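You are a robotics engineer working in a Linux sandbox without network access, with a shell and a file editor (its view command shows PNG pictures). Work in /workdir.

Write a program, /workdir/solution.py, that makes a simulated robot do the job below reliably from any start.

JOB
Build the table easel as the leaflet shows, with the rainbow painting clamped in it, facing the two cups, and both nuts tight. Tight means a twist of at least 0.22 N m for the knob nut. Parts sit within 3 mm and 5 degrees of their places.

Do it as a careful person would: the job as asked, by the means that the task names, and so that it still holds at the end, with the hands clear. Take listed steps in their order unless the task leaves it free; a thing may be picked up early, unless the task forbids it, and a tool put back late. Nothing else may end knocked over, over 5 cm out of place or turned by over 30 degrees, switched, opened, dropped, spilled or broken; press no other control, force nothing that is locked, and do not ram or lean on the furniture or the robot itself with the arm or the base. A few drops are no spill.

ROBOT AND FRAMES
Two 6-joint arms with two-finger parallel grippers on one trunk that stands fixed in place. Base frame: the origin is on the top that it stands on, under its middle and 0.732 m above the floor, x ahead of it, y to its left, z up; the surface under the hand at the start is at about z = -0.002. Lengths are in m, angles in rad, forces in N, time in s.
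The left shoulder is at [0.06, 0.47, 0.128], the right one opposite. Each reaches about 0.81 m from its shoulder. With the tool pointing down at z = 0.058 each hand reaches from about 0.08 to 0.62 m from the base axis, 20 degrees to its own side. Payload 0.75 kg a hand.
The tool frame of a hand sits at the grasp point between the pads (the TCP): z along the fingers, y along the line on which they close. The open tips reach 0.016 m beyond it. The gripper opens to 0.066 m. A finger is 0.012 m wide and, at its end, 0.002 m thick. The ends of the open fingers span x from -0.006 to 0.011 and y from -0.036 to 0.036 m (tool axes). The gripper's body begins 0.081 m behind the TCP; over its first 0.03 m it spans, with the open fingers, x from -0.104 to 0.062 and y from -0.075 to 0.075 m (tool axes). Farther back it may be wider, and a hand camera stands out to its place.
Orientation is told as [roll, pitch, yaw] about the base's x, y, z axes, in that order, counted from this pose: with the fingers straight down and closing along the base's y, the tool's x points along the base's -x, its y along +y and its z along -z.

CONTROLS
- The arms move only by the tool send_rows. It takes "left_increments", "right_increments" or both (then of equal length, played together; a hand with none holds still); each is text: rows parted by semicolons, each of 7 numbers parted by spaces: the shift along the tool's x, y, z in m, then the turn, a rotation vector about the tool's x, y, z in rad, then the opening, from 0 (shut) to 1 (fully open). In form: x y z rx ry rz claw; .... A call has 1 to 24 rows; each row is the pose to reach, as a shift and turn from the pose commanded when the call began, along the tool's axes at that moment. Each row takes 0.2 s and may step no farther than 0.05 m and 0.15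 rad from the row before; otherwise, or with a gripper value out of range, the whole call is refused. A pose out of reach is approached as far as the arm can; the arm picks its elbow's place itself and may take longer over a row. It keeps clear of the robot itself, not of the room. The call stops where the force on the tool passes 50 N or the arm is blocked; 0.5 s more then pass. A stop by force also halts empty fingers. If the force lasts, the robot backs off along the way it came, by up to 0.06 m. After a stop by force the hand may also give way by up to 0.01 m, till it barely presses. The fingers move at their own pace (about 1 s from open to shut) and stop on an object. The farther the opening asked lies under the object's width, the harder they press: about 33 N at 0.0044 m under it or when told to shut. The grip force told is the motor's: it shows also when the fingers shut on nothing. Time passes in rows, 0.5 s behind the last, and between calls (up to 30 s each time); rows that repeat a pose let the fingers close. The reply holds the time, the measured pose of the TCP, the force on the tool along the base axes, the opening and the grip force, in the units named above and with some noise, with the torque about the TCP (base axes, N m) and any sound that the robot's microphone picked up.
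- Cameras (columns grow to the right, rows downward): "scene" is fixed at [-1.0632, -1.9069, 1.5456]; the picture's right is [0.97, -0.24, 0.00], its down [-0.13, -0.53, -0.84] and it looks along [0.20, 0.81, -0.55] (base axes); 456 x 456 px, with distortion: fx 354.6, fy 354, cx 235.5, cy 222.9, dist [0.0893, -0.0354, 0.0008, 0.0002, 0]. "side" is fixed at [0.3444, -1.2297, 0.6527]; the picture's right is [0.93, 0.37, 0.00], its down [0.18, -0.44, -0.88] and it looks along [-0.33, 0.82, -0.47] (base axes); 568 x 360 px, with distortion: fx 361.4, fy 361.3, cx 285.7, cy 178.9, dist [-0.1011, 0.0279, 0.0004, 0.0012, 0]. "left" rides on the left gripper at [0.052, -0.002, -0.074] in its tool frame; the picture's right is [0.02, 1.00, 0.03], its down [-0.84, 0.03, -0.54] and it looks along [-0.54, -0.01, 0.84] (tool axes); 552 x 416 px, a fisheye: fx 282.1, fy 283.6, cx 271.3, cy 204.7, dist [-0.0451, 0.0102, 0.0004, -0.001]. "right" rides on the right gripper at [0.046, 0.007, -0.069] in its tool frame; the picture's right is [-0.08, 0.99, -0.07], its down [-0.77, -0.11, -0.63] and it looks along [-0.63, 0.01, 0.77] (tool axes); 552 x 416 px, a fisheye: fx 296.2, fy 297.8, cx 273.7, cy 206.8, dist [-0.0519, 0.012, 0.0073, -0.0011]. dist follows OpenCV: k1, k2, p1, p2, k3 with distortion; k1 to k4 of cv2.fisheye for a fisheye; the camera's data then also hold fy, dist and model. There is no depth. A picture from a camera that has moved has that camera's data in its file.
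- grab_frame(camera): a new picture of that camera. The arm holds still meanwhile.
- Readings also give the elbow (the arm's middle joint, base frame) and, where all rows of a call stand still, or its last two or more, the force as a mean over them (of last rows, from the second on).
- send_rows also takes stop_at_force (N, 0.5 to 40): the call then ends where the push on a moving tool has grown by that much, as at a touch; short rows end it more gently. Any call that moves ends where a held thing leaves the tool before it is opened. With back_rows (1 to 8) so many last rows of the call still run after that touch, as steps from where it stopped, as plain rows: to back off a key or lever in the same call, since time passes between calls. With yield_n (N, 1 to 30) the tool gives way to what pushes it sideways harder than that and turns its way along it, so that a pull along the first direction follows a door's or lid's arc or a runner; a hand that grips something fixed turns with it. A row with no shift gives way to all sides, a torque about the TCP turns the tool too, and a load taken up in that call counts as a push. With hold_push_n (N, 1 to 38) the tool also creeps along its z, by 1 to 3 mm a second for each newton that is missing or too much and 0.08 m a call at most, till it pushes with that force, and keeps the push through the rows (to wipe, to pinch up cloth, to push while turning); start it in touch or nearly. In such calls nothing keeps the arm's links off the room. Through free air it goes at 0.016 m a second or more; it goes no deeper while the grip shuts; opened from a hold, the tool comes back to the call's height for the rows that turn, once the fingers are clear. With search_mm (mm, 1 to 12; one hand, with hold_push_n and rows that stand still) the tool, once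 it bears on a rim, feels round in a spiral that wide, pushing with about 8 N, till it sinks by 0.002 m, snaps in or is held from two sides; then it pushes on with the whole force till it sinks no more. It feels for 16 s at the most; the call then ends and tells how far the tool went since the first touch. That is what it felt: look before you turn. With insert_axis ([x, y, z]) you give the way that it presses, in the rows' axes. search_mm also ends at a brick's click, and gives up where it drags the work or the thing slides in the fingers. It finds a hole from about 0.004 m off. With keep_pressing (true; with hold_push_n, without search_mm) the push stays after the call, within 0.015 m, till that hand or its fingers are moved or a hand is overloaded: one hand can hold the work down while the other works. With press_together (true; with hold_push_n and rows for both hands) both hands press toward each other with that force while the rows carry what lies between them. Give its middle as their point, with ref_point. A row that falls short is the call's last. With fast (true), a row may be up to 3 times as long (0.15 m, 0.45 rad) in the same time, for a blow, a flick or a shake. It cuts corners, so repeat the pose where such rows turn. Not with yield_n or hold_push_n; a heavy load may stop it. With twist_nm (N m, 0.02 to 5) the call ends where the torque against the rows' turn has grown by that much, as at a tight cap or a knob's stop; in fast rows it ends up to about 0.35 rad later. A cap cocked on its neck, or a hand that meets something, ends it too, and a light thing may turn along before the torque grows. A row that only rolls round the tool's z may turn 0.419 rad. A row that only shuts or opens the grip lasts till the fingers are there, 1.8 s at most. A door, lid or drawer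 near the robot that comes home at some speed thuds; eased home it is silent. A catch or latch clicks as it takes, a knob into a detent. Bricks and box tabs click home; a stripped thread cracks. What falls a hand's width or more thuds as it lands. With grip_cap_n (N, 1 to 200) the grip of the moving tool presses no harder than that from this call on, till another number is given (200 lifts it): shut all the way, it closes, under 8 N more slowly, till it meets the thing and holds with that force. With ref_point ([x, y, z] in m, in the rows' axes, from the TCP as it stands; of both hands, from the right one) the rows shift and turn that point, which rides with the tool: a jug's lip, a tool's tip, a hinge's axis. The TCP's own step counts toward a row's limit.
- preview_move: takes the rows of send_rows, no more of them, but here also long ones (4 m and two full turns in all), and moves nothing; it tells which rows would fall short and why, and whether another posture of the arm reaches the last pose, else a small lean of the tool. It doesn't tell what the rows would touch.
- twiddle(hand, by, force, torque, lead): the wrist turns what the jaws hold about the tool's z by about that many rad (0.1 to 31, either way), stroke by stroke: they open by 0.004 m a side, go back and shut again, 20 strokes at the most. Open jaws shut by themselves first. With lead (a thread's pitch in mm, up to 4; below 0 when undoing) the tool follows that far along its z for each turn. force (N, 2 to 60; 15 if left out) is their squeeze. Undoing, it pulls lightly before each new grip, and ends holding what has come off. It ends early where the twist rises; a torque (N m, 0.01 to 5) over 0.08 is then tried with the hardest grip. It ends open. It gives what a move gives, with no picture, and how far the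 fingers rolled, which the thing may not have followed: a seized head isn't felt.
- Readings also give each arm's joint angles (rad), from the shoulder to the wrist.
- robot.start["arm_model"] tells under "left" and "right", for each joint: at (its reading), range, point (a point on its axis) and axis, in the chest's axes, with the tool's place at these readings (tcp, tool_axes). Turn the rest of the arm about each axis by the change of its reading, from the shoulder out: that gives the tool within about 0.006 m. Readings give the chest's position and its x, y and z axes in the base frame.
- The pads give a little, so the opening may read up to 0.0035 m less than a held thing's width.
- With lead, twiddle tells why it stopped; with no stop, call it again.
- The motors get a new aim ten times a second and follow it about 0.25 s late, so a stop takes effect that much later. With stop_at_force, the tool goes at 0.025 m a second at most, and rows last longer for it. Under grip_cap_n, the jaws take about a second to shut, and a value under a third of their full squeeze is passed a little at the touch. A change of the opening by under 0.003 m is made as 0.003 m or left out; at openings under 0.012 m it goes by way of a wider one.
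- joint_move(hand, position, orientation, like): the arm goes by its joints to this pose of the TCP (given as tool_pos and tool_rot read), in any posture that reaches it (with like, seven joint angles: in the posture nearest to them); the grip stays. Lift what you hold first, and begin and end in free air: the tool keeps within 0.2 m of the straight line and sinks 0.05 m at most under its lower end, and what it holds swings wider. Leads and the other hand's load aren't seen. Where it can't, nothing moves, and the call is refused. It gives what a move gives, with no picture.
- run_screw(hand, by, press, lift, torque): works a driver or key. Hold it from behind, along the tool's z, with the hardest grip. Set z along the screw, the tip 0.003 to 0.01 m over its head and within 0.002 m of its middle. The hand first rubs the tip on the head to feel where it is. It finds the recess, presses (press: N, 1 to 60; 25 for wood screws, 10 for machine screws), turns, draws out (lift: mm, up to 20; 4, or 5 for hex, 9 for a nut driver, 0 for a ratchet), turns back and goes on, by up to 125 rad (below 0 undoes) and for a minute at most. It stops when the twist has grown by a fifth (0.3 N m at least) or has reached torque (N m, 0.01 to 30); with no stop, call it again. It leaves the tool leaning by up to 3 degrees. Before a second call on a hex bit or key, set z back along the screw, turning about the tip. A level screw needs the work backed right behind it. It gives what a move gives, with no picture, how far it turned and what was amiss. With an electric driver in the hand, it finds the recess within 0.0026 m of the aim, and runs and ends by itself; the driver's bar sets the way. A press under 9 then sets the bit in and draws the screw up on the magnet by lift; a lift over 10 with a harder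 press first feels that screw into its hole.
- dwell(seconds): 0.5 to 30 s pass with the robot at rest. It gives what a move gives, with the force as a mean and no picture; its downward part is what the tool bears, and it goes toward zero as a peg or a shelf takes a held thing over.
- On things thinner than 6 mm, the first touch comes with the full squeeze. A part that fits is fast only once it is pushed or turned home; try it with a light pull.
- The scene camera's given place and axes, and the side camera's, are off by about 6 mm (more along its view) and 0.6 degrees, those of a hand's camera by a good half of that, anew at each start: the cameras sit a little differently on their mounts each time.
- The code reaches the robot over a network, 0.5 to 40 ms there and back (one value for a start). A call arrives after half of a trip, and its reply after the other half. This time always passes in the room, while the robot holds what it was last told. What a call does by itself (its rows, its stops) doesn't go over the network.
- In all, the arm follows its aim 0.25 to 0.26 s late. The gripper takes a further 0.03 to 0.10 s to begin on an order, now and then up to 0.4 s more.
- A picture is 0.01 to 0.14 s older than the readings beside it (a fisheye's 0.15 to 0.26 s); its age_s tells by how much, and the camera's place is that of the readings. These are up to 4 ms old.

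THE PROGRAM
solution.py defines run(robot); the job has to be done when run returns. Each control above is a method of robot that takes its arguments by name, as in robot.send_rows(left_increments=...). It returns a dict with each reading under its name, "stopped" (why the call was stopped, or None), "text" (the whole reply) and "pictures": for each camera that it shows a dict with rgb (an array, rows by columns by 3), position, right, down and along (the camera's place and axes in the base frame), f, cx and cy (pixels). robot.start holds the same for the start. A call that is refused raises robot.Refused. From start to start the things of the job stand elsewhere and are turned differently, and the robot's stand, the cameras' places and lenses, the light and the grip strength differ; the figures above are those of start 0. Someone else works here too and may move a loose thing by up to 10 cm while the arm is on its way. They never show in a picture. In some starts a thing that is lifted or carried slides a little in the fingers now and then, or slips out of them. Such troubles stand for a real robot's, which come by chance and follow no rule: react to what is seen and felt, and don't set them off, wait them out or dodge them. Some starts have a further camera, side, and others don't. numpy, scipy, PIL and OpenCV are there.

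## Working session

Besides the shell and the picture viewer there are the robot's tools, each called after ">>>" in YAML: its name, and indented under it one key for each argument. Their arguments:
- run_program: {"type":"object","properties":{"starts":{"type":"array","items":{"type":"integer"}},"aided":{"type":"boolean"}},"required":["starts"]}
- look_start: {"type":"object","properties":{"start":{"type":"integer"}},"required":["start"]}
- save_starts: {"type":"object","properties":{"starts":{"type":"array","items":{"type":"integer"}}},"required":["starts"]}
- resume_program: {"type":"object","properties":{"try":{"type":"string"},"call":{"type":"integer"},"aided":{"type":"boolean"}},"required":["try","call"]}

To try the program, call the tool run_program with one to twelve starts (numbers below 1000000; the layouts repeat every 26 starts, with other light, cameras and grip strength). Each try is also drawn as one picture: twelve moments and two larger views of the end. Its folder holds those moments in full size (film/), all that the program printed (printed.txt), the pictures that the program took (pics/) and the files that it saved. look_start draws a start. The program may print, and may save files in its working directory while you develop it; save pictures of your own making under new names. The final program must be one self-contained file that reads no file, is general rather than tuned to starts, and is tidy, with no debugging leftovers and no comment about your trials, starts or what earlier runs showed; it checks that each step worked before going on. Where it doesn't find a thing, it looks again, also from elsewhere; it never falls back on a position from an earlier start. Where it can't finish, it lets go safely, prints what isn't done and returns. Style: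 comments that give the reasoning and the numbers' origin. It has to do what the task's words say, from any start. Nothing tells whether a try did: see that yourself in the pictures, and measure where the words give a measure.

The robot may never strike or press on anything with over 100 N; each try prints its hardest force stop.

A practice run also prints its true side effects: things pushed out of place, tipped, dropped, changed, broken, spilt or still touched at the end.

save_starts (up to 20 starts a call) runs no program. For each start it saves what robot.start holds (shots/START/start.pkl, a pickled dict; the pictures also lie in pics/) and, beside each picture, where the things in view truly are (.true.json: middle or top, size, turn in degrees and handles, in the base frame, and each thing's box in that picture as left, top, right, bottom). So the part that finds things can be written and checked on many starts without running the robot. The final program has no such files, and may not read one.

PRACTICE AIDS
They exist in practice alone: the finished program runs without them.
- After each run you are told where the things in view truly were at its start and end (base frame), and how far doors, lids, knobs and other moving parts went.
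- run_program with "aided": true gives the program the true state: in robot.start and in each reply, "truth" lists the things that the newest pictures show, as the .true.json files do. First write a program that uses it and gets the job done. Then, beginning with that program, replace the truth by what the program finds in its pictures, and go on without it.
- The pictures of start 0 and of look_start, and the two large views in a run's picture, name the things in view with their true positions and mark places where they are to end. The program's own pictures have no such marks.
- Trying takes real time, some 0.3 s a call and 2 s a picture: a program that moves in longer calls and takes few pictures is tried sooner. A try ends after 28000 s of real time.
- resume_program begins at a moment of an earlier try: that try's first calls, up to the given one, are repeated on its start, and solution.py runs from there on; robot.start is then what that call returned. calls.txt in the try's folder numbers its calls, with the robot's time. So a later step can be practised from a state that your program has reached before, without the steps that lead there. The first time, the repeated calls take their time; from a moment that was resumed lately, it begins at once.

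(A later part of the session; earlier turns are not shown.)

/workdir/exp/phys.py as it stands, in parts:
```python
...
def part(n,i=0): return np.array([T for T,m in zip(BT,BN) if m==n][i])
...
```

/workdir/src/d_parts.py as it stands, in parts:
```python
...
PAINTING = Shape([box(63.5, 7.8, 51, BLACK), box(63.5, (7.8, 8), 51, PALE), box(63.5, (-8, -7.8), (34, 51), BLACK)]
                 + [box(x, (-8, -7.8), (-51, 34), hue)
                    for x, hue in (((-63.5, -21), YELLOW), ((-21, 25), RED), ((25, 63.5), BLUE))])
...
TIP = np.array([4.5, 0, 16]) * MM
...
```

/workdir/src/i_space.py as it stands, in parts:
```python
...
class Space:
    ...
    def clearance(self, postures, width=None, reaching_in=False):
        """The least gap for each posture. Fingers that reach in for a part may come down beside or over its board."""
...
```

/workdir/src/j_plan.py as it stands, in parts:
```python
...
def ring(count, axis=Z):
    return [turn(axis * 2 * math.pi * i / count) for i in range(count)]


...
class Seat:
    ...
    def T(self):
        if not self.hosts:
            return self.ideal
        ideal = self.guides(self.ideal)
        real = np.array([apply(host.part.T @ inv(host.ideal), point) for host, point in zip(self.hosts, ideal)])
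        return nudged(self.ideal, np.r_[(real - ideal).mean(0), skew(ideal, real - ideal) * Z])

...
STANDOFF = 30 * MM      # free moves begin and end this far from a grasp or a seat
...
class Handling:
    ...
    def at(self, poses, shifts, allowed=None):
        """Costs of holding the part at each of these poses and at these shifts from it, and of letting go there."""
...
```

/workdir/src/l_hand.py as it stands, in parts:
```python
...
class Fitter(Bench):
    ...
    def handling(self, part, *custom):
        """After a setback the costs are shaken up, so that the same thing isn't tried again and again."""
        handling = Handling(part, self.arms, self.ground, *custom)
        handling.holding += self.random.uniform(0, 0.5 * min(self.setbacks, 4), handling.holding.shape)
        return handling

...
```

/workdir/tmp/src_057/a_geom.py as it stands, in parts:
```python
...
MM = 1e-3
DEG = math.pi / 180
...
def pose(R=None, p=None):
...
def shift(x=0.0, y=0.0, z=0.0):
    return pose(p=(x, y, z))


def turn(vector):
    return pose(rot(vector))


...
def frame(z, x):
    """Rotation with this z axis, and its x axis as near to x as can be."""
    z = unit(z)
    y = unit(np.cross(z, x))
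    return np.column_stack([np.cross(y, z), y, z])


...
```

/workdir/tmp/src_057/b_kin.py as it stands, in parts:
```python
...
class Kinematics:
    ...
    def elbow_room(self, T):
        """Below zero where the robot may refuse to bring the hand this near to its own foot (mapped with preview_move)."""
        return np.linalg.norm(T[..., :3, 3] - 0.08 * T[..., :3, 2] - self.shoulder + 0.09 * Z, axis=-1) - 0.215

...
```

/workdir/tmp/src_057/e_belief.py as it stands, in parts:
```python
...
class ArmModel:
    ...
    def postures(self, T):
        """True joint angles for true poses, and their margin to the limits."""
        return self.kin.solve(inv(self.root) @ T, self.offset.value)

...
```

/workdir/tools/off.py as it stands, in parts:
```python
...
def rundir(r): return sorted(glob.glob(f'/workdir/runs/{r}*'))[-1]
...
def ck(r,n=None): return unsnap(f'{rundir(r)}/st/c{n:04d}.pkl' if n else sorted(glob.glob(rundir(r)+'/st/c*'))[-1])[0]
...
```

```bash
cd /workdir && cat src/j_plan*; cat src/d_parts*
```

```text
# ----------------------------------------------------------------------------
# The kinds of parts: how they lie, where they are held, and where they go
# ----------------------------------------------------------------------------

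def ring(count, axis=Z):
    return [turn(axis * 2 * math.pi * i / count) for i in range(count)]


class Kind:
    """rests: how such a part usually lies, on the bare table or on something.
    odd: its other axes that may be up after a fall.
    alike: turns that leave it the same. guides: its points that have to meet their counterparts, in mm.
    pinches: point, closing axis, width, the side that the fingers come from (or any), and a cost.
    From that side the tips end 7 mm past the point, however the hand leans.
    """

    def __init__(self, name, shape, rests, odd, alike, guides, pinches):
        self.name, self.shape, self.alike, self.guides = name, shape, np.array(alike), np.array(guides) * MM
        self.rests = [Rest(shape, *rest) for rest in rests]
        self.odd = [Rest(shape, up, 0, (1, 2), sum(self.alike[:, :3, :3] @ up @ up > 0.99) % 12) for up in odd]
        low = {tuple(rest.R[2].round() + 0): rest for rest in self.odd + self.rests[::-1] if rest.lift < 35 * MM}
        self.propped = [Rest(shape, rest.R[2], 14, (8, 12), rest.turns) for rest in low.values()]      # fallen onto something
        grasps, up = {}, self.rests[0].R[2]
        level = [same for same in alike if abs(up @ same[:3, :3] @ up) > 0.99]      # the others would only tip the fingers
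        for (point, closing, width, side, cost), same, sign in itertools.product(pinches, level, (1, -1)):
            square = pose(frame(np.roll(closing, 1), np.cross(sign * closing, np.roll(closing, 1))))
            for tool in ring(24, closing) @ square:
                across, _, ahead = -side @ tool[:3, :3]
                if ahead > -0.01:
                    T = same @ moved(tool, (point + side * (7 * ahead + 6 * abs(across) - 7)) * MM)
                    grasps[(T.round(5) + 0.0).tobytes()] = T, width * MM, cost
        self.pads, self.widths, self.costs = [np.array(column) for column in zip(*grasps.values())]

    def grasps(self, size):
        """The tool's pose in the part's axes for each grasp."""
        return scaled(self.pads, size) @ shift(*-PAD)

    def openings(self, size):
        return np.minimum(self.widths * size + 12 * MM, OPEN)


def scaled(T, size):
    T = np.array(T)
    T[..., :3, 3] *= size
    return T


FLAT, SAME, ANY = (0.3, 0.3), ring(1), np.zeros(3)
ENDS_AND_FACES = [a @ b for a in ring(2) for b in ring(2, X)]
MIDDLE, HOLES = [(0, 0, 0)], [(x, 0, 0) for x in POSTS]
KINDS = {kind.name: kind for kind in (
    Kind("base", BASE, [(Z,)], [], SAME, MIDDLE,
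         [((x, y, z), X, 22, Z, cost) for x in (-89.25, 89.25) for y, z, cost in ((54, 13, 0), (-75, 23, 1))]),
    Kind("clamp bar", CLAMP_BAR, [(unit((0, -10, 49)), 0, (1, 2)), (Z, -1, (3, 5))], [-Z, Y, -Y, X, -X], SAME, HOLES,
         [((x, -13, 9.5), Y, 54, Z, abs(x) / 100) for x in (0, -22, 22, -42, 42, -72, 72)]
         + [((x, -13, 2.5), Y, 54, -Z, 1) for x in (-72, 72)]
         + [((x, y, 6), Z, 12, np.sign(y) * Y, 1) for x in (-42, 42) for y in (7, -33)]),
    Kind("ledge", LEDGE, [(Z,)], [-Z, unit((0, -11, -29)), Y, -Y, X, -X], SAME, HOLES,
         [((x, 1.5, 24), Y, 25, Z, abs(x) / 40) for x in (0, -30, 30, -56, 56, -66, 66, -76, 76)]
         + [((x, -13, 6), Y, 54, -Z, 2) for x in (-72, 72)]
         + [((x, y, width / 2), Z, width, np.sign(y) * Y, 2) for x in (0, -76, 76) for y, width in ((7, 32), (-35, 21))]),
    Kind("painting", PAINTING, [(Z, 3, (4, 1)), (Y, 2, (3, 4), 2), (unit(3 * Y + Z), 1, (3, 5)), (-Y, 2, (3, 4))],
         [-Z, X, -X], SAME, [(x, 0, -51) for x in POSTS],
         [((x, 0, z), Y, 16, ANY, abs(x) / 100) for x in (0, -26, 26, -52, 52) for z in (-40, 0, 40) if z or abs(x) > 50]),
    Kind("upright", UPRIGHT, [(X, 14, (4, 3)), (X, 2, (4, 3))], [Y], ring(2), MIDDLE,
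         [(2 * side + z * Z, closing, width, side, (z - 115) ** 2 / 2000)
          for z in (60, 100, 115, 135, 160, 190) for closing, width, side in ((Y, 14, ANY), (X, 20, Y))]),
    Kind("foot rail", FOOT_RAIL, [(Z, 0, FLAT, 2)], [Y], ENDS_AND_FACES, HOLES,
         [((x, 0, 1.5), Y, 32, Z, x / 60) for x in (0, 30, 56, 66, 76)] + [((0, 4, 0), Z, 16, Y, 0)]),
    Kind("head rail", HEAD_RAIL, [(Z, 0, FLAT, 2)], [Y], ENDS_AND_FACES, HOLES,
         [((x, 0, 3.3), Y, 26, Z, x / 100) for x in (0, 20, 38)] + [((0, 3, 0), Z, 12, Y, 0)]),
    Kind("nut", NUT, [(Z, 0, FLAT, 0)], [-Z, X], ring(12), [(0, 0, -7)], [((0, 0, 3), Y, 30, Z, 0), ((0, 0, -2.5), Y, 30, -Z, 1)]),
    Kind("cup", CUP, [(Z, 0, FLAT, 0)], [-Z, X], ring(12), MIDDLE, [((0, 0, 22), Y, 36, ANY, 0), ((0, 0, 14), Y, 36, -Z, 1)]),
    # The tips have to pass a peg's axis, but stay above the rails of its cradle, 5 mm below that.
    # Where the hand has to lean across the cradle, it takes the peg by its ends.
    Kind("peg", PEG, [(X, 8, (1.5, 1)), (X, 0, (1, 1))], [Z], ring(24), [(0, 0, 19)],
         [((4.2, 0, -13), Y, 16, X, 0), ((1.8, 0, -2.5), Z, 43, X, 1)]),
)}
MIRROR_HEIGHTS = {"painting": 0, "clamp bar": 6, "cup": 15}      # turned over about these, they have nearly the same outline


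class Part(Thing):
    tries = 0      # how often it has been gone for since it was last lifted

    def __init__(self, belief, kind):
        super().__init__(belief, kind.name, kind.shape)
        self.kind, self.seat, self.missed, self.tumbled = kind, None, False, False

    @property
    def rests(self):
        """The ways in which it may lie, going by what is known."""
        ups = self.kind.alike[:, :3, :3] @ self.T[2, :3]
        return [rest for rest in self.kind.odd if self.known and max(ups @ rest.R[2]) > 0.95] or self.kind.rests

    @property
    def needs_both_hands(self):
        return self.name == "painting" and abs(self.T[2, 1]) > 0.7

    def turn_over(self):
        """Take it to be the other way up, in the same place."""
        self.relabel(shift(z=2 * MIRROR_HEIGHTS[self.name] * MM * self.belief.size) @ turn(math.pi * Y))

    def fall(self):
        """Till it has been seen again, a part that was lost counts as lying right below."""
        self.put(Rest(self.shape, self.T[2, :3]).at(self.body.middle[:2], 0, self.belief.size), spread(20, 20))
        self.tumbled = True


class Seat:
    """A part's place on the base, in mm, and the play that it has there. It goes in along way for depth mm.

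    narrows are the stages that it has to pass before it may be let go: how far in each one ends, and how far
    toward the easel's back to aim in it. hosts are the seats of the parts that its guides meet (without any,
    that is the base). The uprights stand loosely and lean, and each seat goes along with its hosts.
    """

    def __init__(self, base, name, place, depth, narrows, hosts=(), way=-Z, R=None, play=0.6, thread=0):
        self.base, self.kind, self.local, self.play = base, KINDS[name], pose(R, np.array(place) * MM), play
        self.length, self.narrows, self.below, self.local_way = depth * MM, np.array(narrows) * MM, hosts, way
        self.part, self.checked = None, False
        self.thread, self.strokes = thread * MM, 0       # the most that is left to screw down; it is 0 once tight

    @property
    def ideal(self):
        return self.base.T @ scaled(self.local, self.base.belief.size)

    @property
    def way(self):
        return self.base.T[:3, :3] @ self.local_way

    @property
    def depth(self):
        return self.length * self.base.belief.size

    def guides(self, T):
        return apply(T, self.kind.guides * self.base.belief.size)

    @property
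    def hosts(self):
        return self.below if all(seat.part for seat in self.below) else []

    @property
    def T(self):
        if not self.hosts:
            return self.ideal
        ideal = self.guides(self.ideal)
        real = np.array([apply(host.part.T @ inv(host.ideal), point) for host, point in zip(self.hosts, ideal)])
        return nudged(self.ideal, np.r_[(real - ideal).mean(0), skew(ideal, real - ideal) * Z])

    def jacobian(self):
        J, points = self.base.jacobian(), self.guides(self.ideal)
        if not self.hosts:
            return J
        moves = np.array([twists(shift(*-point))[:3] @ (host.part.jacobian() - J) for host, point in zip(self.hosts, points)])
        return J + twists(shift(*points.mean(0))) @ np.vstack([moves.mean(0), np.outer(Z, skew(points, moves))])

    def before(self, distance):
        """The part's pose this far short of home."""
        seat = copy.copy(self)
        seat.local = moved(self.local, -distance / self.base.belief.size * self.local_way)
        return seat.T

    def expect(self, distance):
        """Take the part to be this far short of home. Its far ends may be 1.5 mm off, and a nut anywhere on its thread."""
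        play = spread(self.play + self.thread / (3 * MM) * Z, 1.5 * MM / self.kind.shape.radius / DEG)
        self.part.put(self.before(distance), play, self)

    def offset(self):
        """How far the part is short of home, how far it is off the way in, and how far it is turned."""
        off = gap(self.part.T, self.T)
        return off[:3] @ self.way, norm(np.cross(off[:3], self.way)), norm(off[3:])


def skew(points, moves):
    """How far the line from the first point to the last turns about z when they move a little."""
    span = points[-1] - points[0]
    return np.cross(Z, span) @ (moves[-1] - moves[0]) / max(span @ span, 1e-9)


def leaflet_steps(base):
    """The seats, step by step. Each height follows from the parts below it."""
    tip, peg, shoulder = SOCKET_FLOOR + np.array([STUD_TIP, PEG_HOLE, SHOULDER])
    ledge = peg + 8
    groove, clamp = ledge + 14, ledge + 14 + 102
    past_shoulders = [(tip - shoulder + 10, 0)]
    past_wall_then_lip = [(5, -2), (14, 2)]       # the groove is only 2 mm wider than the painting is thick
    uprights = [Seat(base, "upright", (x, 0, SOCKET_FLOOR), BEAM_TOP - SOCKET_FLOOR, [(10, 0)], play=0.3) for x in POSTS]
    shelf = [Seat(base, "ledge", (0, 0, ledge), tip - ledge, past_shoulders, uprights)]
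    steps = [uprights,
             [Seat(base, "foot rail", (0, 0, BEAM_TOP + 8), tip - BEAM_TOP, past_shoulders, uprights)],
             [Seat(base, "peg", (72 * side, 0, peg), 19, [(12, 0)], [upright], -side * X, frame(-side * X, Z), (0.5, 0.5, 1.5))
              for side, upright in zip((-1, 1), uprights)],
             shelf,
             [Seat(base, "painting", (0, -20, groove + 51), 18, past_wall_then_lip, shelf * 2, play=(1.5, 1, 0.5))],
             [Seat(base, "clamp bar", (0, 0, clamp), tip - clamp, past_shoulders, uprights)],
             [Seat(base, "head rail", (0, 0, shoulder + 6), tip - shoulder, [(10, 0), (14, 2)], uprights)],
             [Seat(base, "nut", (x, 0, shoulder + 19), tip - shoulder - 12, [(5, 0)], [upright], thread=THREAD)
              for x, upright in zip(POSTS, uprights)],
             [Seat(base, "cup", (x, y, RECESS_FLOOR), TRAY_TOP - RECESS_FLOOR, [(5, 0)]) for x, y in RECESSES]]
    return {seats[0].kind.name: seats for seats in steps}


STANDOFF = 30 * MM      # free moves begin and end this far from a grasp or a seat
REGRASP = 3             # setting a part down to take it anew costs as much as a very poor grasp


def strain(margin):
    """The cost of working this near to a joint's limit."""
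    return np.where(margin > 0.04, 0.05 / np.maximum(margin, 0.04), np.inf)


def withdrawal(T):
    """The way by which open fingers leave a part: back along the tool, and up."""
    return unit(Z - T[..., :3, 2])


class Handling:
    """Which arm takes a part and how, and where it has to be set down on the way to be taken anew.

    Costs are tables by arm and grasp; infinite means that it can't be done. The grasps are those of the
    part's kind, unless other poses of the tool (in the part's axes) and an opening are given.
    """

    def __init__(self, part, arms, ground, grasps=None, opening=0.0):
        self.part, self.arms, self.ground, self.size = part, arms, ground, part.belief.size
        self.grasps, self.openings, costs = part.kind.grasps(self.size), part.kind.openings(self.size), part.kind.costs
        if grasps is not None:
            self.grasps, self.openings, costs = grasps, np.full(len(grasps), opening), np.zeros(len(grasps))
        self.spaces = [Space(arm, ground, but=[part], other_arm=False) for arm in arms]
        body, self.holding = Body(part.shape, np.eye(4), self.size), np.tile(costs, (len(arms), 1)).astype(float)
        for (a, arm), g in itertools.product(enumerate(arms), range(len(self.grasps))):
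            balls = arm.hand_balls(self.openings[g])
            if (body.distance(apply(self.grasps[g], balls[:, :3])) < balls[:, 3] + 1 * MM).any():
                self.holding[a, g] = np.inf
            # Right before the lens, it doesn't show how the part sits in the fingers.
            self.holding[a, g] += ramp(body.distance((self.grasps[g] @ arm.mount)[:3, 3]), 45 * MM, 25 * MM)

    def at(self, poses, shifts, allowed=None):
        """Costs of holding the part at each of these poses and at these shifts from it, and of letting go there."""
        allowed = np.isfinite(self.holding if allowed is None else self.holding + allowed)
        costs = np.full((len(poses), *allowed.shape), np.inf)
        for (a, space), opening in itertools.product(enumerate(self.spaces), set(self.openings)):
            g = np.flatnonzero(allowed[a] & (self.openings == opening))
            if not len(g):
                continue
            tools = (np.array(poses)[:, None] @ self.grasps[g]).reshape(-1, 4, 4)
            _, first, same = np.unique(tools.reshape(-1, 16).round(4) + 0.0, axis=0, return_index=True, return_inverse=True)
            tools = np.array([tools[first]] * (len(shifts) + 3))
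            tools[3:, :, :3, 3] += np.array(shifts)[:, None]
            tools[1:3, :, :3, 3] += np.multiply.outer([0.4 * STANDOFF, STANDOFF], withdrawal(tools[0]))
            postures, margin = space.arm.postures(tools)
            cost = strain(margin.min(0)) + np.where(np.ptp(postures, axis=0).max(1) > 2, np.inf, 0)
            gaps = np.full(len(cost), 1.0)
            for stage in postures:
                k = np.flatnonzero(np.isfinite(cost) & (gaps > 1.2 * MM))
                if len(k):
                    gaps[k] = np.minimum(gaps[k], space.clearance(stage[k], opening, reaching_in=True))
            cost += np.where(gaps > 1.2 * MM, 1 * MM / np.maximum(gaps, MM), np.inf)
            lack = -space.arm.kin.elbow_room(tools[0])
            for k in np.flatnonzero(np.isfinite(cost) & (lack > 0)):
                cost[k] += lack[k] / (20 * MM) if space.arm.allowed(postures[0, k], opening) else np.inf
            costs[:, a, g] = cost[same.ravel()].reshape(len(poses), -1)
        return costs

    def slant(self, poses):
        """On the table, a grasp from straight above is the surest."""
        return 1 + (np.array(poses)[:, None] @ self.grasps)[:, None, :, 2, 2]

    def on_table(self, T, allowed=None):
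        return (self.at([T], [1.5 * STANDOFF * Z], allowed) + self.slant([T]))[0]

    def in_seat(self, seat, allowed=None):
        """Costs for each of the part's alike poses in a seat."""
        back = np.linspace(0, seat.depth + STANDOFF, 3 + int(seat.depth / 0.03))[1:]
        return self.at(seat.T @ self.part.kind.alike, np.outer(back, -seat.way), allowed)

    def spots(self, random, keep_out=()):
        """Poses in which the part could be set down, and the costs of holding it there going by reach alone."""
        chart, part = self.ground.chart, self.part
        room = self.ground.gaps(self.ground.room, [*part.belief.bodies(but=[part]), *keep_out])
        free = chart.grid[(room > 20 * MM) & (abs(chart.grid - [0.3, 0]) < [0.25, 0.5]).all(2)]
        # It is put on an odd side only where it may have to be turned over, and then at a cost.
        rests = part.kind.rests[:1] + part.kind.odd * bool(part.parent or part.rests != part.kind.rests)
        rests = [Rest(part.shape, rest.R[2]) for rest in rests]
        poses = np.array([rests[i % len(rests)].at(xy, random.uniform(0, 2 * math.pi), self.size)
                          for i, xy in enumerate(random.choice(free, 3000))])
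        outline = part.shape.sparse * self.size @ poses[:, :3, :3].transpose(0, 2, 1) + poses[:, None, :3, 3]
        room = chart.read(room, outline).min(1)
        k = np.flatnonzero(room > 12 * MM)[:500]
        costs = np.full((len(k), *self.holding.shape), np.inf)
        for a, arm in enumerate(self.arms):
            tools, balls = poses[k, None] @ self.grasps, arm.hand_balls(OPEN)
            ok = np.isfinite(self.holding[a]) & (tools[..., 2, 2] < 0.1)
            ok[ok] = (tools[ok][:, 2, :3] @ balls[:, :3].T + tools[ok][:, 2, 3:] - balls[:, 3]).min(1) > 1.2 * MM
            costs[:, a][ok] = strain(np.minimum(*[arm.postures(shift(z=up) @ tools[ok])[1] for up in (0, 0.06)]) - 0.04)
        far = np.linalg.norm(poses[k, :2, 3] - part.T[:2, 3], axis=1)
        return poses[k], costs + self.slant(poses[k]) + (15 * MM / room[k] + far + (k % len(rests) > 0))[:, None, None]

    def stopover(self, random, here=0.0, finish=0.0, keep_out=()):
        """The best spot to set the part down on, and the costs of going by way of it.

        here and finish are the costs of taking it up now and of its last move; it may need three spots in all.
        Whether the hand has room is slow to work out, so that is done only for the spot that seems best so far.
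        """
        (poses, spots), tried = self.spots(random, keep_out), []
        while len(tried) < 80:
            to_go = finish
            for _ in range(3):
                onward = spots + REGRASP + (spots + self.holding + to_go).min((1, 2), keepdims=True)
                to_go = np.minimum(finish, onward.min(0))
            k = (here + onward).min((1, 2)).argmin()
            if k in tried:
                return poses[k], here + onward[k]
            tried.append(k)
            spots[k] = np.maximum(spots[k], self.on_table(poses[k], spots[k]))
        return None, self.holding + np.inf

    def best(self, costs):
        """The arm and the grasp that cost least."""
        if not np.isfinite(costs.min()):
            raise Trouble(f"no hand has a way to handle the {self.part.name}")
        a, grasp = np.unravel_index(costs.argmin(), costs.shape)
        return self.arms[a], grasp


# ----------------------------------------------------------------------------
# The kit and the gripper. Sizes in mm, measured in close-up pictures; the whole
# kit is scaled by one factor that is estimated along with everything else.
# Easel axes: x along the rails, the cups toward -y, z up.
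# ----------------------------------------------------------------------------

POSTS = (-62, 62)          # the uprights' places along every rail
BEAM_TOP, SOCKET_FLOOR = 36, 6
SHOULDER, STUD_TIP, PEG_HOLE = 225, 254, 69      # along an upright, from its foot
THREAD, PITCH = 7, 1       # a nut slips on till it is this far from home, and is turned the rest of the way
RECESSES, RECESS_FLOOR, TRAY_TOP = ((-40, -78), (40, -78)), 6, 14


def slots(half_x, half_y, z):
    return [box((x - half_x, x + half_x), half_y, z) for x in POSTS]


def tapered(rings, stuff):
    """A bar along z through rings of (z, half width in x, half width in y)."""
    return Solid([(a * x, b * y, z) for z, x, y in rings for a in (-1, 1) for b in (-1, 1)], stuff)


BASE = Shape([box(100, 30, (0, BEAM_TOP), WOOD), box(78.5, (-108, -30), (0, TRAY_TOP), WOOD),
              box((-100, -78.5), (-112, 70), (0, 20), WOOD), box((78.5, 100), (-112, 70), (0, 20), WOOD)],
             slots(10.4, 7.4, (SOCKET_FLOOR, BEAM_TOP))
             + [rod((x, y, 0), [(RECESS_FLOOR, 19), (TRAY_TOP, 19)], sides=32) for x, y in RECESSES])
UPRIGHT = Shape([tapered([(0, 8, 5), (2, 10, 7), (SHOULDER - 5, 10, 7), (SHOULDER, 7, 4.5)], WOOD),
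                 rod(0, [(SHOULDER, 2.9), (STUD_TIP - 3, 2.9), (STUD_TIP, 0.8)], STEEL)],
                [rod((0, 0, PEG_HOLE), [(-10, 3), (10, 3)], axis=0)])
FOOT_RAIL = Shape([box(84, 16, 8, BROWN)], slots(10.9, 7.9, 8))
PEG = Shape([rod(0, [(-24, 7.4), (-23.5, 7.9), (0, 7.9)], BROWN), rod(0, [(0, 2.5), (17, 2.5), (19, 1.7)], YELLOW)])
LEDGE = Shape([box(84, (-11, 14), (0, 32), WOOD), box(84, (-40, -11), (0, 14), WOOD),
               box(84, (-40, -29), (14, 21), WOOD)], slots(10.5, 7.5, (0, 32)))
PAINTING = Shape([box(63.5, 7.8, 51, BLACK), box(63.5, (7.8, 8), 51, PALE), box(63.5, (-8, -7.8), (34, 51), BLACK)]
                 + [box(x, (-8, -7.8), (-51, 34), hue)
                    for x, hue in (((-63.5, -21), YELLOW), ((-21, 25), RED), ((25, 63.5), BLUE))])
CLAMP_BAR = Shape([box(84, (-40, 14), (0, 12), RED), box(30, (-40, -35), (-10, 0), RED)], slots(11, 8, (0, 12)))
HEAD_RAIL = Shape([box(80, 13, 6, WOOD)], [rod((x, 0, 0), [(-6, 4.3), (6, 4.3)]) for x in POSTS])
NUT = Shape([rod(0, [(-3, 15.2), (7, 15.2)], BLACK, sides=36), rod(0, [(-7, 6.5), (-3, 6.5)], BLACK)],
            [rod(0, [(-7, 3.2), (7, 3.2)])])
CUP = Shape([rod(0, [(0, 18), (30, 18)], MIRROR, sides=36)], [rod(0, [(2, 17.2), (30, 17.2)], sides=36)])

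# The leaflet leans back by 30 degrees from its front edge and shows drawings in four columns and three rows.
LEAFLET = Shape([Solid([(x, y, z) for x in (-212, 212) for y, z in ((0, 0), (152, 268), (162, 268), (196, 0))], PALE)])
WALL = Shape([box(1200, (215, 400), (0, 900))], step=1)      # in the axes of a leaflet, which stands along it
DRAWING_COLUMNS, DRAWING_HEIGHTS = np.array([-150, -50, 50, 150]) * MM, np.array([42, 116, 181]) * MM

# A finger as rings of (z, x from, x to, y from, y to) in tool axes, y counted from its pad.
FINGER = np.array([(16, -1, 10.5, -0.5, 2), (-20, -14.5, 17, 3, 18), (-45, -24, 28, 5, 28),
                   (-73, -30, 24, 7, 31)]) * MM
FINGER_EDGES = np.array([[(10, 0, 15.3), (-0.5, 0, 15.3)], [(-0.5, 0, 15.3), (-26.2, 7.1, -55)],
                         [(19.6, 21.5, -34), (10, -0.3, 15.3)]]) * MM    # its outline as its camera sees it
PAD = np.array([4, 0, 9]) * MM       # the fingers toe in, so they touch near their tips
TIP = np.array([4.5, 0, 16]) * MM

# The same and the rest of the hand as balls (x, y, z, radius), for keeping clear of things.
FINGER_BALLS = np.array([(0.5, 1.3, 14.5, 1.5), (8.5, 1.3, 14.5, 1.5), (-1, 3, 9, 2.6), (8.5, 3, 9, 2.6),
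                         (-3, 5, 2, 4), (8, 5, 2, 4), (-6, 8, -8, 6), (8.5, 8, -8, 6), (-9, 11, -20, 8.5),
                         (9, 11, -20, 8.5), (-13, 15, -36, 11.5), (12, 15, -36, 11.5),
                         (-13, 19, -56, 14), (13, 19, -56, 14)]) * MM
HAND_BALLS = np.array([(x, y, -86, 16) for x in (-9, 9) for y in np.linspace(-64, 64, 8)]
                      + [(0, 0, -116, 26), (0, 0, -150, 32), (0, 0, -188, 37), (-34, 0, -100, 16),
                         (-42, 0, -124, 18), (-68, 0, -122, 20), (32, 0, -85, 7)]
                      + [(x, y, z, 15) for x, z in ((-76, -116), (-98, -109), (-102, -127)) for y in (-11, 11)]) * MM
```

```bash
cd /workdir && cat tools/off.py && cat > tmp/t4.py <<'E'
from off import *
import off
for r in ['059_start138','059_start136','058_start131']:
    c=int([l for l in open(rundir(r)+'/log.txt') if 'MARK fit the clamp' in l][0][2:6])
    job=ck(r,c);job.setbacks=0
    seat=job.steps['painting'][0];part=seat.part
    for s in (1,-1):
      for g in (3,5):
        way=s*X;point=PAINTING.low*way
        face = pose(frame(way, Y), point * job.belief.size - g * MM * way)
        tools = np.array([face @ turn(a * Z) @ turn(lean * DEG * X) @ roll @ shift(*-TIP)
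                          for a in np.arange(16) * math.pi / 8 for lean in (20, 35, 50) for roll in ring(4)])
        h=job.handling(part,tools);w=part.T[:3,:3]@way
        c=h.at([part.T],[-STANDOFF*w])[0]
        print(r,s,g,w.round(2),point,np.isfinite(h.holding).sum(1),np.isfinite(c).sum(1),(c+h.holding).min(1).round(2))
E
tools/py tmp/t4.py
```

```text
"""Offline access to dev runs: from off import *; job=ck('016_start9',151); show('016_start9',[43,44])"""
import sys,glob,os;sys.path.insert(0,'/workdir/tools')
exec(open('/workdir/tools/dev.py').read())
Job.only=lambda *a:0
class Fake:
    Refused=Exception
    def preview_move(s,**k): return {'text':''}
DEV={'robot':Fake()}
def rundir(r): return sorted(glob.glob(f'/workdir/runs/{r}*'))[-1]
def unsnap(path):
    class U(pickle.Unpickler):
        def persistent_load(s,k): return eval(k)
    return U(open(path,'rb')).load()
def ck(r,n=None): return unsnap(f'{rundir(r)}/st/c{n:04d}.pkl' if n else sorted(glob.glob(rundir(r)+'/st/c*'))[-1])[0]
def pic(r,n):
    p,job,tr=unsnap(f'{rundir(r)}/st/p{n:03d}.pkl');p.rgb=p.rgb.astype(np.float32)
    if glob.glob(rundir(r)+'/st/c*'): job.ground=ck(r).ground
    return p,job,tr
def show(r,ns,cols=2,f=1.5,raw=False,crop=None):
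    ims=[]
    for n in ns:
        p,job,tr=pic(r,n)
        im=cv2.resize(p.rgb.astype(np.uint8),None,fx=f,fy=f,interpolation=cv2.INTER_CUBIC) if raw else overlay(p,job.belief,f,mask=False)
        if crop: im=im[::-1,::-1][int(crop[1]*f):int(crop[3]*f),int(crop[0]*f):int(crop[2]*f)][::-1,::-1]
        ims.append(im)
    sheet(ims,min(cols,len(ims)),labels=list(ns))
if __name__=='__main__':
    a=sys.argv;show(a[1],eval('list(%s)'%a[2]) if 'range' in a[2] else [int(x) for x in a[2].split(',')],**eval('dict(%s)'%(a[3] if len(a)>3 else '')))
059_start138 1 3 [ 0.11 -0.99  0.02] [-0.06 -0.   -0.  ] [128 128] [0 0] [inf inf]
059_start138 1 5 [ 0.11 -0.99  0.02] [-0.06 -0.   -0.  ] [192 192] [0 0] [inf inf]
059_start138 -1 3 [-0.11  0.99 -0.02] [0.06 0.   0.  ] [128 128] [ 0 62] [ inf 0.26]
059_start138 -1 5 [-0.11  0.99 -0.02] [0.06 0.   0.  ] [192 192] [ 0 93] [ inf 0.22]
059_start136 1 3 [ 0.05 -1.    0.  ] [-0.06 -0.   -0.  ] [128 128] [0 0] [inf inf]
059_start136 1 5 [ 0.05 -1.    0.  ] [-0.06 -0.   -0.  ] [192 192] [0 0] [inf inf]
059_start136 -1 3 [-0.05  1.   -0.  ] [0.06 0.   0.  ] [128 128] [ 0 70] [ inf 0.22]
059_start136 -1 5 [-0.05  1.   -0.  ] [0.06 0.   0.  ] [192 192] [  0 102] [ inf 0.19]
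058_start131 1 3 [-0.08  1.    0.01] [-0.06 -0.   -0.  ] [128 128] [ 0 77] [ inf 0.17]
058_start131 1 5 [-0.08  1.    0.01] [-0.06 -0.   -0.  ] [192 192] [  0 111] [ inf 0.17]
058_start131 -1 3 [ 0.08 -1.   -0.01] [0.06 0.   0.  ] [128 128] [0 0] [inf inf]
058_start131 -1 5 [ 0.08 -1.   -0.01] [0.06 0.   0.  ] [192 192] [0 0] [inf inf]
```

```bash
cd /workdir && cat src/i_space* && cat src/b_kin*
```

```text
# ----------------------------------------------------------------------------
# Keeping clear of things
# ----------------------------------------------------------------------------

# The robot's own fixed parts, measured in the pictures (mm).
ARM_PLATE = Shape([box((-115, 105), 105, (0, 3)), rod(0, [(0, 103), (9, 103)], sides=12)], step=1)
ARM_COLUMN = Shape([rod(0, [(0, 80), (165, 70)], sides=12)], step=1)
MAST = Shape([rod(0, [(0, 58), (135, 45)], sides=12), rod((-10, 0, 0), [(135, 35), (900, 35)], sides=12),
              box((-600, -20), 60, (0, 900))], step=1)      # the robot lets no hand pass behind it
BOARD_TOP = 20 * MM       # the boards and stands that the parts come on are no higher


class Space:
    """What one arm has to keep clear of, as things stand now."""

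    FAR = 0.04       # greater distances aren't worked out

    def __init__(self, arm, ground, but=(), other_arm=True):
        self.arm, self.ground = arm, ground
        self.bodies = arm.belief.bodies(but=[arm.load, *but])
        self.other = arm.other.balls(arm.other.posture, arm.other.width) if other_arm else None
        self.load = np.zeros((0, 3))
        if arm.load and arm.load not in but:
            self.load = apply(arm.load.value, arm.load.shape.sparse * arm.belief.size)

    def clearance(self, postures, width=None, reaching_in=False):
        """The least gap for each posture. Fingers that reach in for a part may come down beside or over its board."""
        centres, radii = self.arm.balls(postures, self.arm.width if width is None else width)
        T = self.arm.root @ self.arm.kin.forward(np.atleast_2d(postures))
        centres = np.concatenate([self.load @ T[:, :3, :3].transpose(0, 2, 1) + T[:, None, :3, 3], centres], 1)
        radii = np.r_[np.zeros(len(self.load)), radii]
        small = len(self.load) + 2 * len(FINGER_BALLS)
        radii[small:] += 3 * MM       # the hand's body and the links are known less well than the fingers
        gaps = np.hypot(np.maximum(centres[..., 2] - BOARD_TOP, 0), self.ground.chart.read(self.ground.clutter, centres))
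        if reaching_in:
            gaps[:, :small] = 1
        gaps = np.minimum(gaps, centres[..., 2])
        for body in self.bodies:
            local = body.local(centres)
            near = np.maximum(body.shape.low - local, local - body.shape.high).max(2) < radii + self.FAR
            if body.shape is ARM_COLUMN:
                near[:, -8:] = False       # the upper arm is joined to it
            if near.any():
                gaps[near] = np.minimum(gaps[near], body.shape.distance(local[near]) * body.size)
        if self.other:
            apart = cdist(centres.reshape(-1, 3), self.other[0][0]) - self.other[1] - 10 * MM
            gaps = np.minimum(gaps, apart.min(1).reshape(gaps.shape))
        gaps = np.minimum((gaps - radii).min(1), self.FAR)
        return gaps if reaching_in else np.minimum(gaps, 20 * MM + self.arm.kin.elbow_room(T) / 4)

    def path(self, start, end, margin, random):
        """Postures that lead from start to end, or None: two trees of clear moves are grown till they meet."""
        at_ends = self.clearance([start, end]) - 1 * MM

        def toward(a, b):
            """The farthest posture to which the straight way from a to b is clear."""
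            postures = np.linspace(a, b, 2 + int(travel(a, b) / 0.008))
            # Near ends that are tight, the margin may build up gradually.
            need = np.minimum(at_ends[0] + 0.1 * travel(start, postures), at_ends[1] + 0.1 * travel(end, postures))
            for k in range(0, len(postures), 30):
                blocked = self.clearance(postures[k:k + 30]) < np.minimum(need[k:k + 30], margin)
                if blocked.any():
                    return postures[int(0.8 * (k + blocked.argmax()))]
            return b

        if toward(start, end) is end:
            return [end]
        # The trees grow toward postures above the straight way, and toward any near its ends.
        n, kin = 400, self.arm.kin
        raised = kin.forward(start + np.clip(random.uniform(-0.5, 1.5, (n, 1)), 0, 1) * (end - start))
        inward = unit((kin.shoulder - raised[:, :3, 3]) * [1, 1, 0])
        raised[:, :3, 3] += random.uniform(0, 0.3, (n, 1)) * Z + random.uniform(0, 0.2, (n, 1)) * inward
        near = kin.forward(random.choice([start, end], n) + random.normal(size=(n, 6)) * random.uniform(0.03, 0.5, (n, 1)))
        goals, reach = kin.solve(np.stack([raised, near], 1).reshape(-1, 4, 4), self.arm.offset.value)
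        trees = [[[start]], [[end]]]      # each branch is the whole way from its root
        for i, goal in enumerate(goals[reach > 0.05]):
            ways = [None, None]
            for side in (i % 2, 1 - i % 2):
                branch = trees[side][travel(np.array([way[-1] for way in trees[side]]), goal).argmin()]
                goal = toward(branch[-1], goal)
                ways[side] = branch + [goal]
                if travel(branch[-1], goal) < 0.015:
                    break
                trees[side].append(ways[side])
            if all(ways) and ways[0][-1] is ways[1][-1]:
                corners, direct = ways[0] + ways[1][-2::-1], [0]
                while direct[-1] < len(corners) - 1:
                    ahead = range(len(corners) - 1, direct[-1] + 1, -1)
                    direct.append(next((k for k in ahead if toward(corners[direct[-1]], corners[k]) is corners[k]), direct[-1] + 1))
                return [corners[k] for k in direct[1:]]
        return None

    def viewpoints(self, points, distance, random, elevation=(25, 85), unlike=(), side=np.zeros(3)):
        """Postures from which the hand's camera sees these points, best first.

        unlike lists eyes to differ from, and side is a direction to look from.
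        """
        arm, target, n = self.arm, points.mean(0), 4000
        up, round_ = random.uniform(*elevation, n) * DEG, random.uniform(-math.pi, math.pi, n)
        back = np.c_[np.cos(up) * np.cos(round_), np.cos(up) * np.sin(round_), np.sin(up)]
        far = distance * random.uniform(1, 1.6, n)
        right = unit(np.cross(back, random.normal(size=(n, 3))))
        camera = np.tile(np.eye(4), (n, 1, 1))
        camera[:, :3] = np.stack([right, np.cross(right, back), -back, target + far[:, None] * back], 2)
        # The fingers fill the picture's middle; the open view lies 17 degrees off it.
        postures, margin = arm.postures(camera @ turn(-17 * DEG * X) @ inv(arm.mount))
        cost = far / distance + 0.5 * travel(arm.posture, postures) - 3 * back @ side
        for eye in unlike:
            cost += (back @ unit(eye - target)) ** 4
        k = np.flatnonzero(margin > 0.08)
        k = k[np.argsort(cost[k])[:500]]
        k = k[self.clearance(postures[k], OPEN) > 20 * MM][:40] if len(k) else k
        for i in k:
            eye = camera[i, :3, 3]
            rays, depth = unit(points - eye), np.linalg.norm(points - eye, axis=1)
            seen = cast(self.bodies, eye, rays)[0] > depth - 4 * MM
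            if self.other:
                to = self.other[0][0] - eye
                along = np.clip(rays @ to.T, 0, depth[:, None])
                seen &= (np.linalg.norm(to - along[..., None] * rays[:, None], axis=2) > self.other[1] + 2 * MM).all(1)
            cost[i] -= 4 * seen.mean()
        return postures[k[np.argsort(cost[k])]]


def travel(a, b):
    """Roughly how far the hand's parts go between two postures: each joint's turn times its lever in m."""
    return np.linalg.norm((b - a) * [0.5, 0.5, 0.4, 0.2, 0.25, 0.13], axis=-1)


# ----------------------------------------------------------------------------
# Kinematics
# ----------------------------------------------------------------------------

class Kinematics:
    """Closed-form model of one arm, measured off robot.start["arm_model"].

    Angles q are the six true joints, all counted as on the right arm (the left
    is its mirror image): waist, shoulder, elbow, forearm roll, wrist pitch, roll.
    """

    JOINTS = [0, 1, 3, 4, 5, 6]          # the third of the seven readings is rigid

    def __init__(self, model, chest):
        point, axis = np.array(model["point"]), np.array(model["axis"])
        mirror = np.sign(axis[0, 2])
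        self.sign = np.array([mirror, 1, 1, mirror, 1, mirror])
        self.shoulder = point[1] + chest
        upper, fore = point[3] - point[1], point[5] - point[3]
        self.upper, self.fore = norm(upper), norm(fore)
        self.hand = norm(model["tcp"] - point[5])
        self.low, self.high = np.array(model["range"])[self.JOINTS].T
        q = self.from_reading(model["at"])
        out = np.array([math.cos(q[0]), math.sin(q[0]), 0])
        self.bend = math.atan2(upper @ out, upper[2]) - q[1]    # the upper arm is cranked

    def from_reading(self, angles):
        return np.array(angles)[self.JOINTS] * self.sign

    def to_reading(self, q):
        return np.insert(q * self.sign, 2, 0.0).tolist()

    def chain(self, q):
        """Tool pose, elbow, wrist and the six axes, for one posture or a stack of them."""
        def about(axis, angle):
            return rots(np.multiply.outer(angle, axis))

        q = np.asarray(q).T
        waist = about(Z, q[0])
        elbow = self.shoulder + waist @ about(Y, q[1] + self.bend) @ Z * self.upper
        fore = waist @ about(Y, q[1] + q[2])
        wrist = elbow + fore @ Z * self.fore
        rolled = fore @ about(Z, q[3])
        R = rolled @ about(Y, q[4]) @ about(Z, q[5])
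        T = np.zeros(R.shape[:-2] + (4, 4))
        T[..., :3, :3], T[..., :3, 3], T[..., 3, 3] = R, wrist + R @ Z * self.hand, 1
        return T, elbow, wrist, [waist @ Z, waist @ Y, waist @ Y, fore @ Z, rolled @ Y, R @ Z]

    def forward(self, q):
        return self.chain(q)[0]

    def joint_twists(self, q):
        """6 x 6: what a small turn of each joint does, as a twist about the origin."""
        _, elbow, wrist, axes = self.chain(q)
        points = [self.shoulder, self.shoulder, elbow, wrist, wrist, wrist]
        return np.c_[np.cross(points, axes), axes].T

    def elbow_room(self, T):
        """Below zero where the robot may refuse to bring the hand this near to its own foot (mapped with preview_move)."""
        return np.linalg.norm(T[..., :3, 3] - 0.08 * T[..., :3, 2] - self.shoulder + 0.09 * Z, axis=-1) - 0.215

    def solve(self, T, offset=0.0):
        """Joint angles (elbow up, wrist bent forward) for one pose or a stack of them, and the margin in rad
        to the nearest limit; the margin is below zero out of reach. The limits shift with the joints' offset."""
        R = T[..., :3, :3]
        w = T[..., :3, 3] - self.hand * R[..., 2] - self.shoulder
        waist = np.arctan2(w[..., 1], w[..., 0])
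        out = np.hypot(w[..., 0], w[..., 1])
        cosine = (out ** 2 + w[..., 2] ** 2 - self.upper ** 2 - self.fore ** 2) / (2 * self.upper * self.fore)
        fold = np.arccos(np.clip(cosine, -1, 0.98))       # stretched right out, the elbow could flip over
        lean = np.arctan2(out, w[..., 2]) - np.arctan2(self.fore * np.sin(fold), self.upper + self.fore * np.cos(fold))
        cw, sw, cf, sf = np.cos(waist), np.sin(waist), np.cos(lean + fold), np.sin(lean + fold)
        fore = np.stack([np.stack([cw * cf, sw * cf, -sf], -1), np.stack([-sw, cw, 0 * sw], -1),
                         np.stack([cw * sf, sw * sf, cf], -1)], -2)
        W = fore @ R
        q = np.stack([waist, lean - self.bend, fold + self.bend, np.arctan2(W[..., 1, 2], W[..., 0, 2]),
                      np.arccos(np.clip(W[..., 2, 2], -1, 1)), np.arctan2(W[..., 2, 1], -W[..., 2, 0])], -1)
        margin = np.minimum(q - offset - self.low, self.high + offset - q).min(-1)
        # With the arm or the wrist nearly straight, small moves need large joint turns: limits too.
        margin = np.minimum(margin, (q[..., 4] - 0.15) / 2)
        return q, np.minimum(margin, np.where(cosine < 0.98, (fold - 0.15) / 2, 2.5 * (0.99 - cosine)))
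```

```bash
cd /workdir && cat > tmp/t4.py <<'E'
from off import *
import off
for r in ['059_start136','058_start131']:
    c=int([l for l in open(rundir(r)+'/log.txt') if 'MARK fit the clamp' in l][0][2:6])
    job=ck(r,c);job.setbacks=0
    seat=job.steps['painting'][0];part=seat.part
    print(part.T[:3,3],[a.side for a in job.arms])
    for s in (1,-1):
        g=5
        way=s*X;point=PAINTING.low*way
        face = pose(frame(way, Y), point * job.belief.size - g * MM * way)
        tools = np.array([face @ turn(a * Z) @ turn(lean * DEG * X) @ roll @ shift(*-TIP)
                          for a in np.arange(16) * math.pi / 8 for lean in (20, 35, 50) for roll in ring(4)])
        h=job.handling(part,tools);w=part.T[:3,:3]@way
        for a,sp in enumerate(h.spaces):
            q,m=sp.arm.postures(part.T@tools)
            cl=sp.clearance(q,0.0,reaching_in=True)
            print(s,w.round(2),sp.arm.side,(m>0.04).sum(),((m>.04)&(cl>.0012)).sum(),(sp.arm.kin.elbow_room(part.T@tools)>0).sum(),m.max(),cl[m>.04].max(initial=-1), sp.arm.load)
E
tools/py tmp/t4.py; grep -n "def frame" -A8 src/a_geom.py
```

```text
[0.24 0.02 0.16] ['left', 'right']
1 [ 0.05 -1.    0.  ] left 160 0 192 0.6857989372411653 -0.1217362749111405 None
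1 [ 0.05 -1.    0.  ] right 0 0 192 -1.4576112510784118 -1.0 None
-1 [-0.05  1.   -0.  ] left 0 0 192 -1.0804819760997848 -1.0 None
-1 [-0.05  1.   -0.  ] right 167 106 192 0.6827066219867395 0.01219510937942644 None
[0.25 0.03 0.14] ['left', 'right']
1 [-0.08  1.    0.01] left 0 0 192 -0.9460664486441472 -1.0 None
1 [-0.08  1.    0.01] right 170 118 192 0.6391216804700826 0.012063036685396164 None
-1 [ 0.08 -1.   -0.01] left 166 0 192 0.6922984355797386 -0.12094159309488531 None
-1 [ 0.08 -1.   -0.01] right 0 0 192 -1.43941974407324 -1.0 None
96:def frame(z, x):
97-    """Rotation with this z axis, and its x axis as near to x as can be."""
98-    z = unit(z)
99-    y = unit(np.cross(z, x))
100-    return np.column_stack([np.cross(y, z), y, z])
101-
102-
103-def twists(T):
104-    """6 x 6: small shifts and turns along T's own axes, as twists about the origin."""
```

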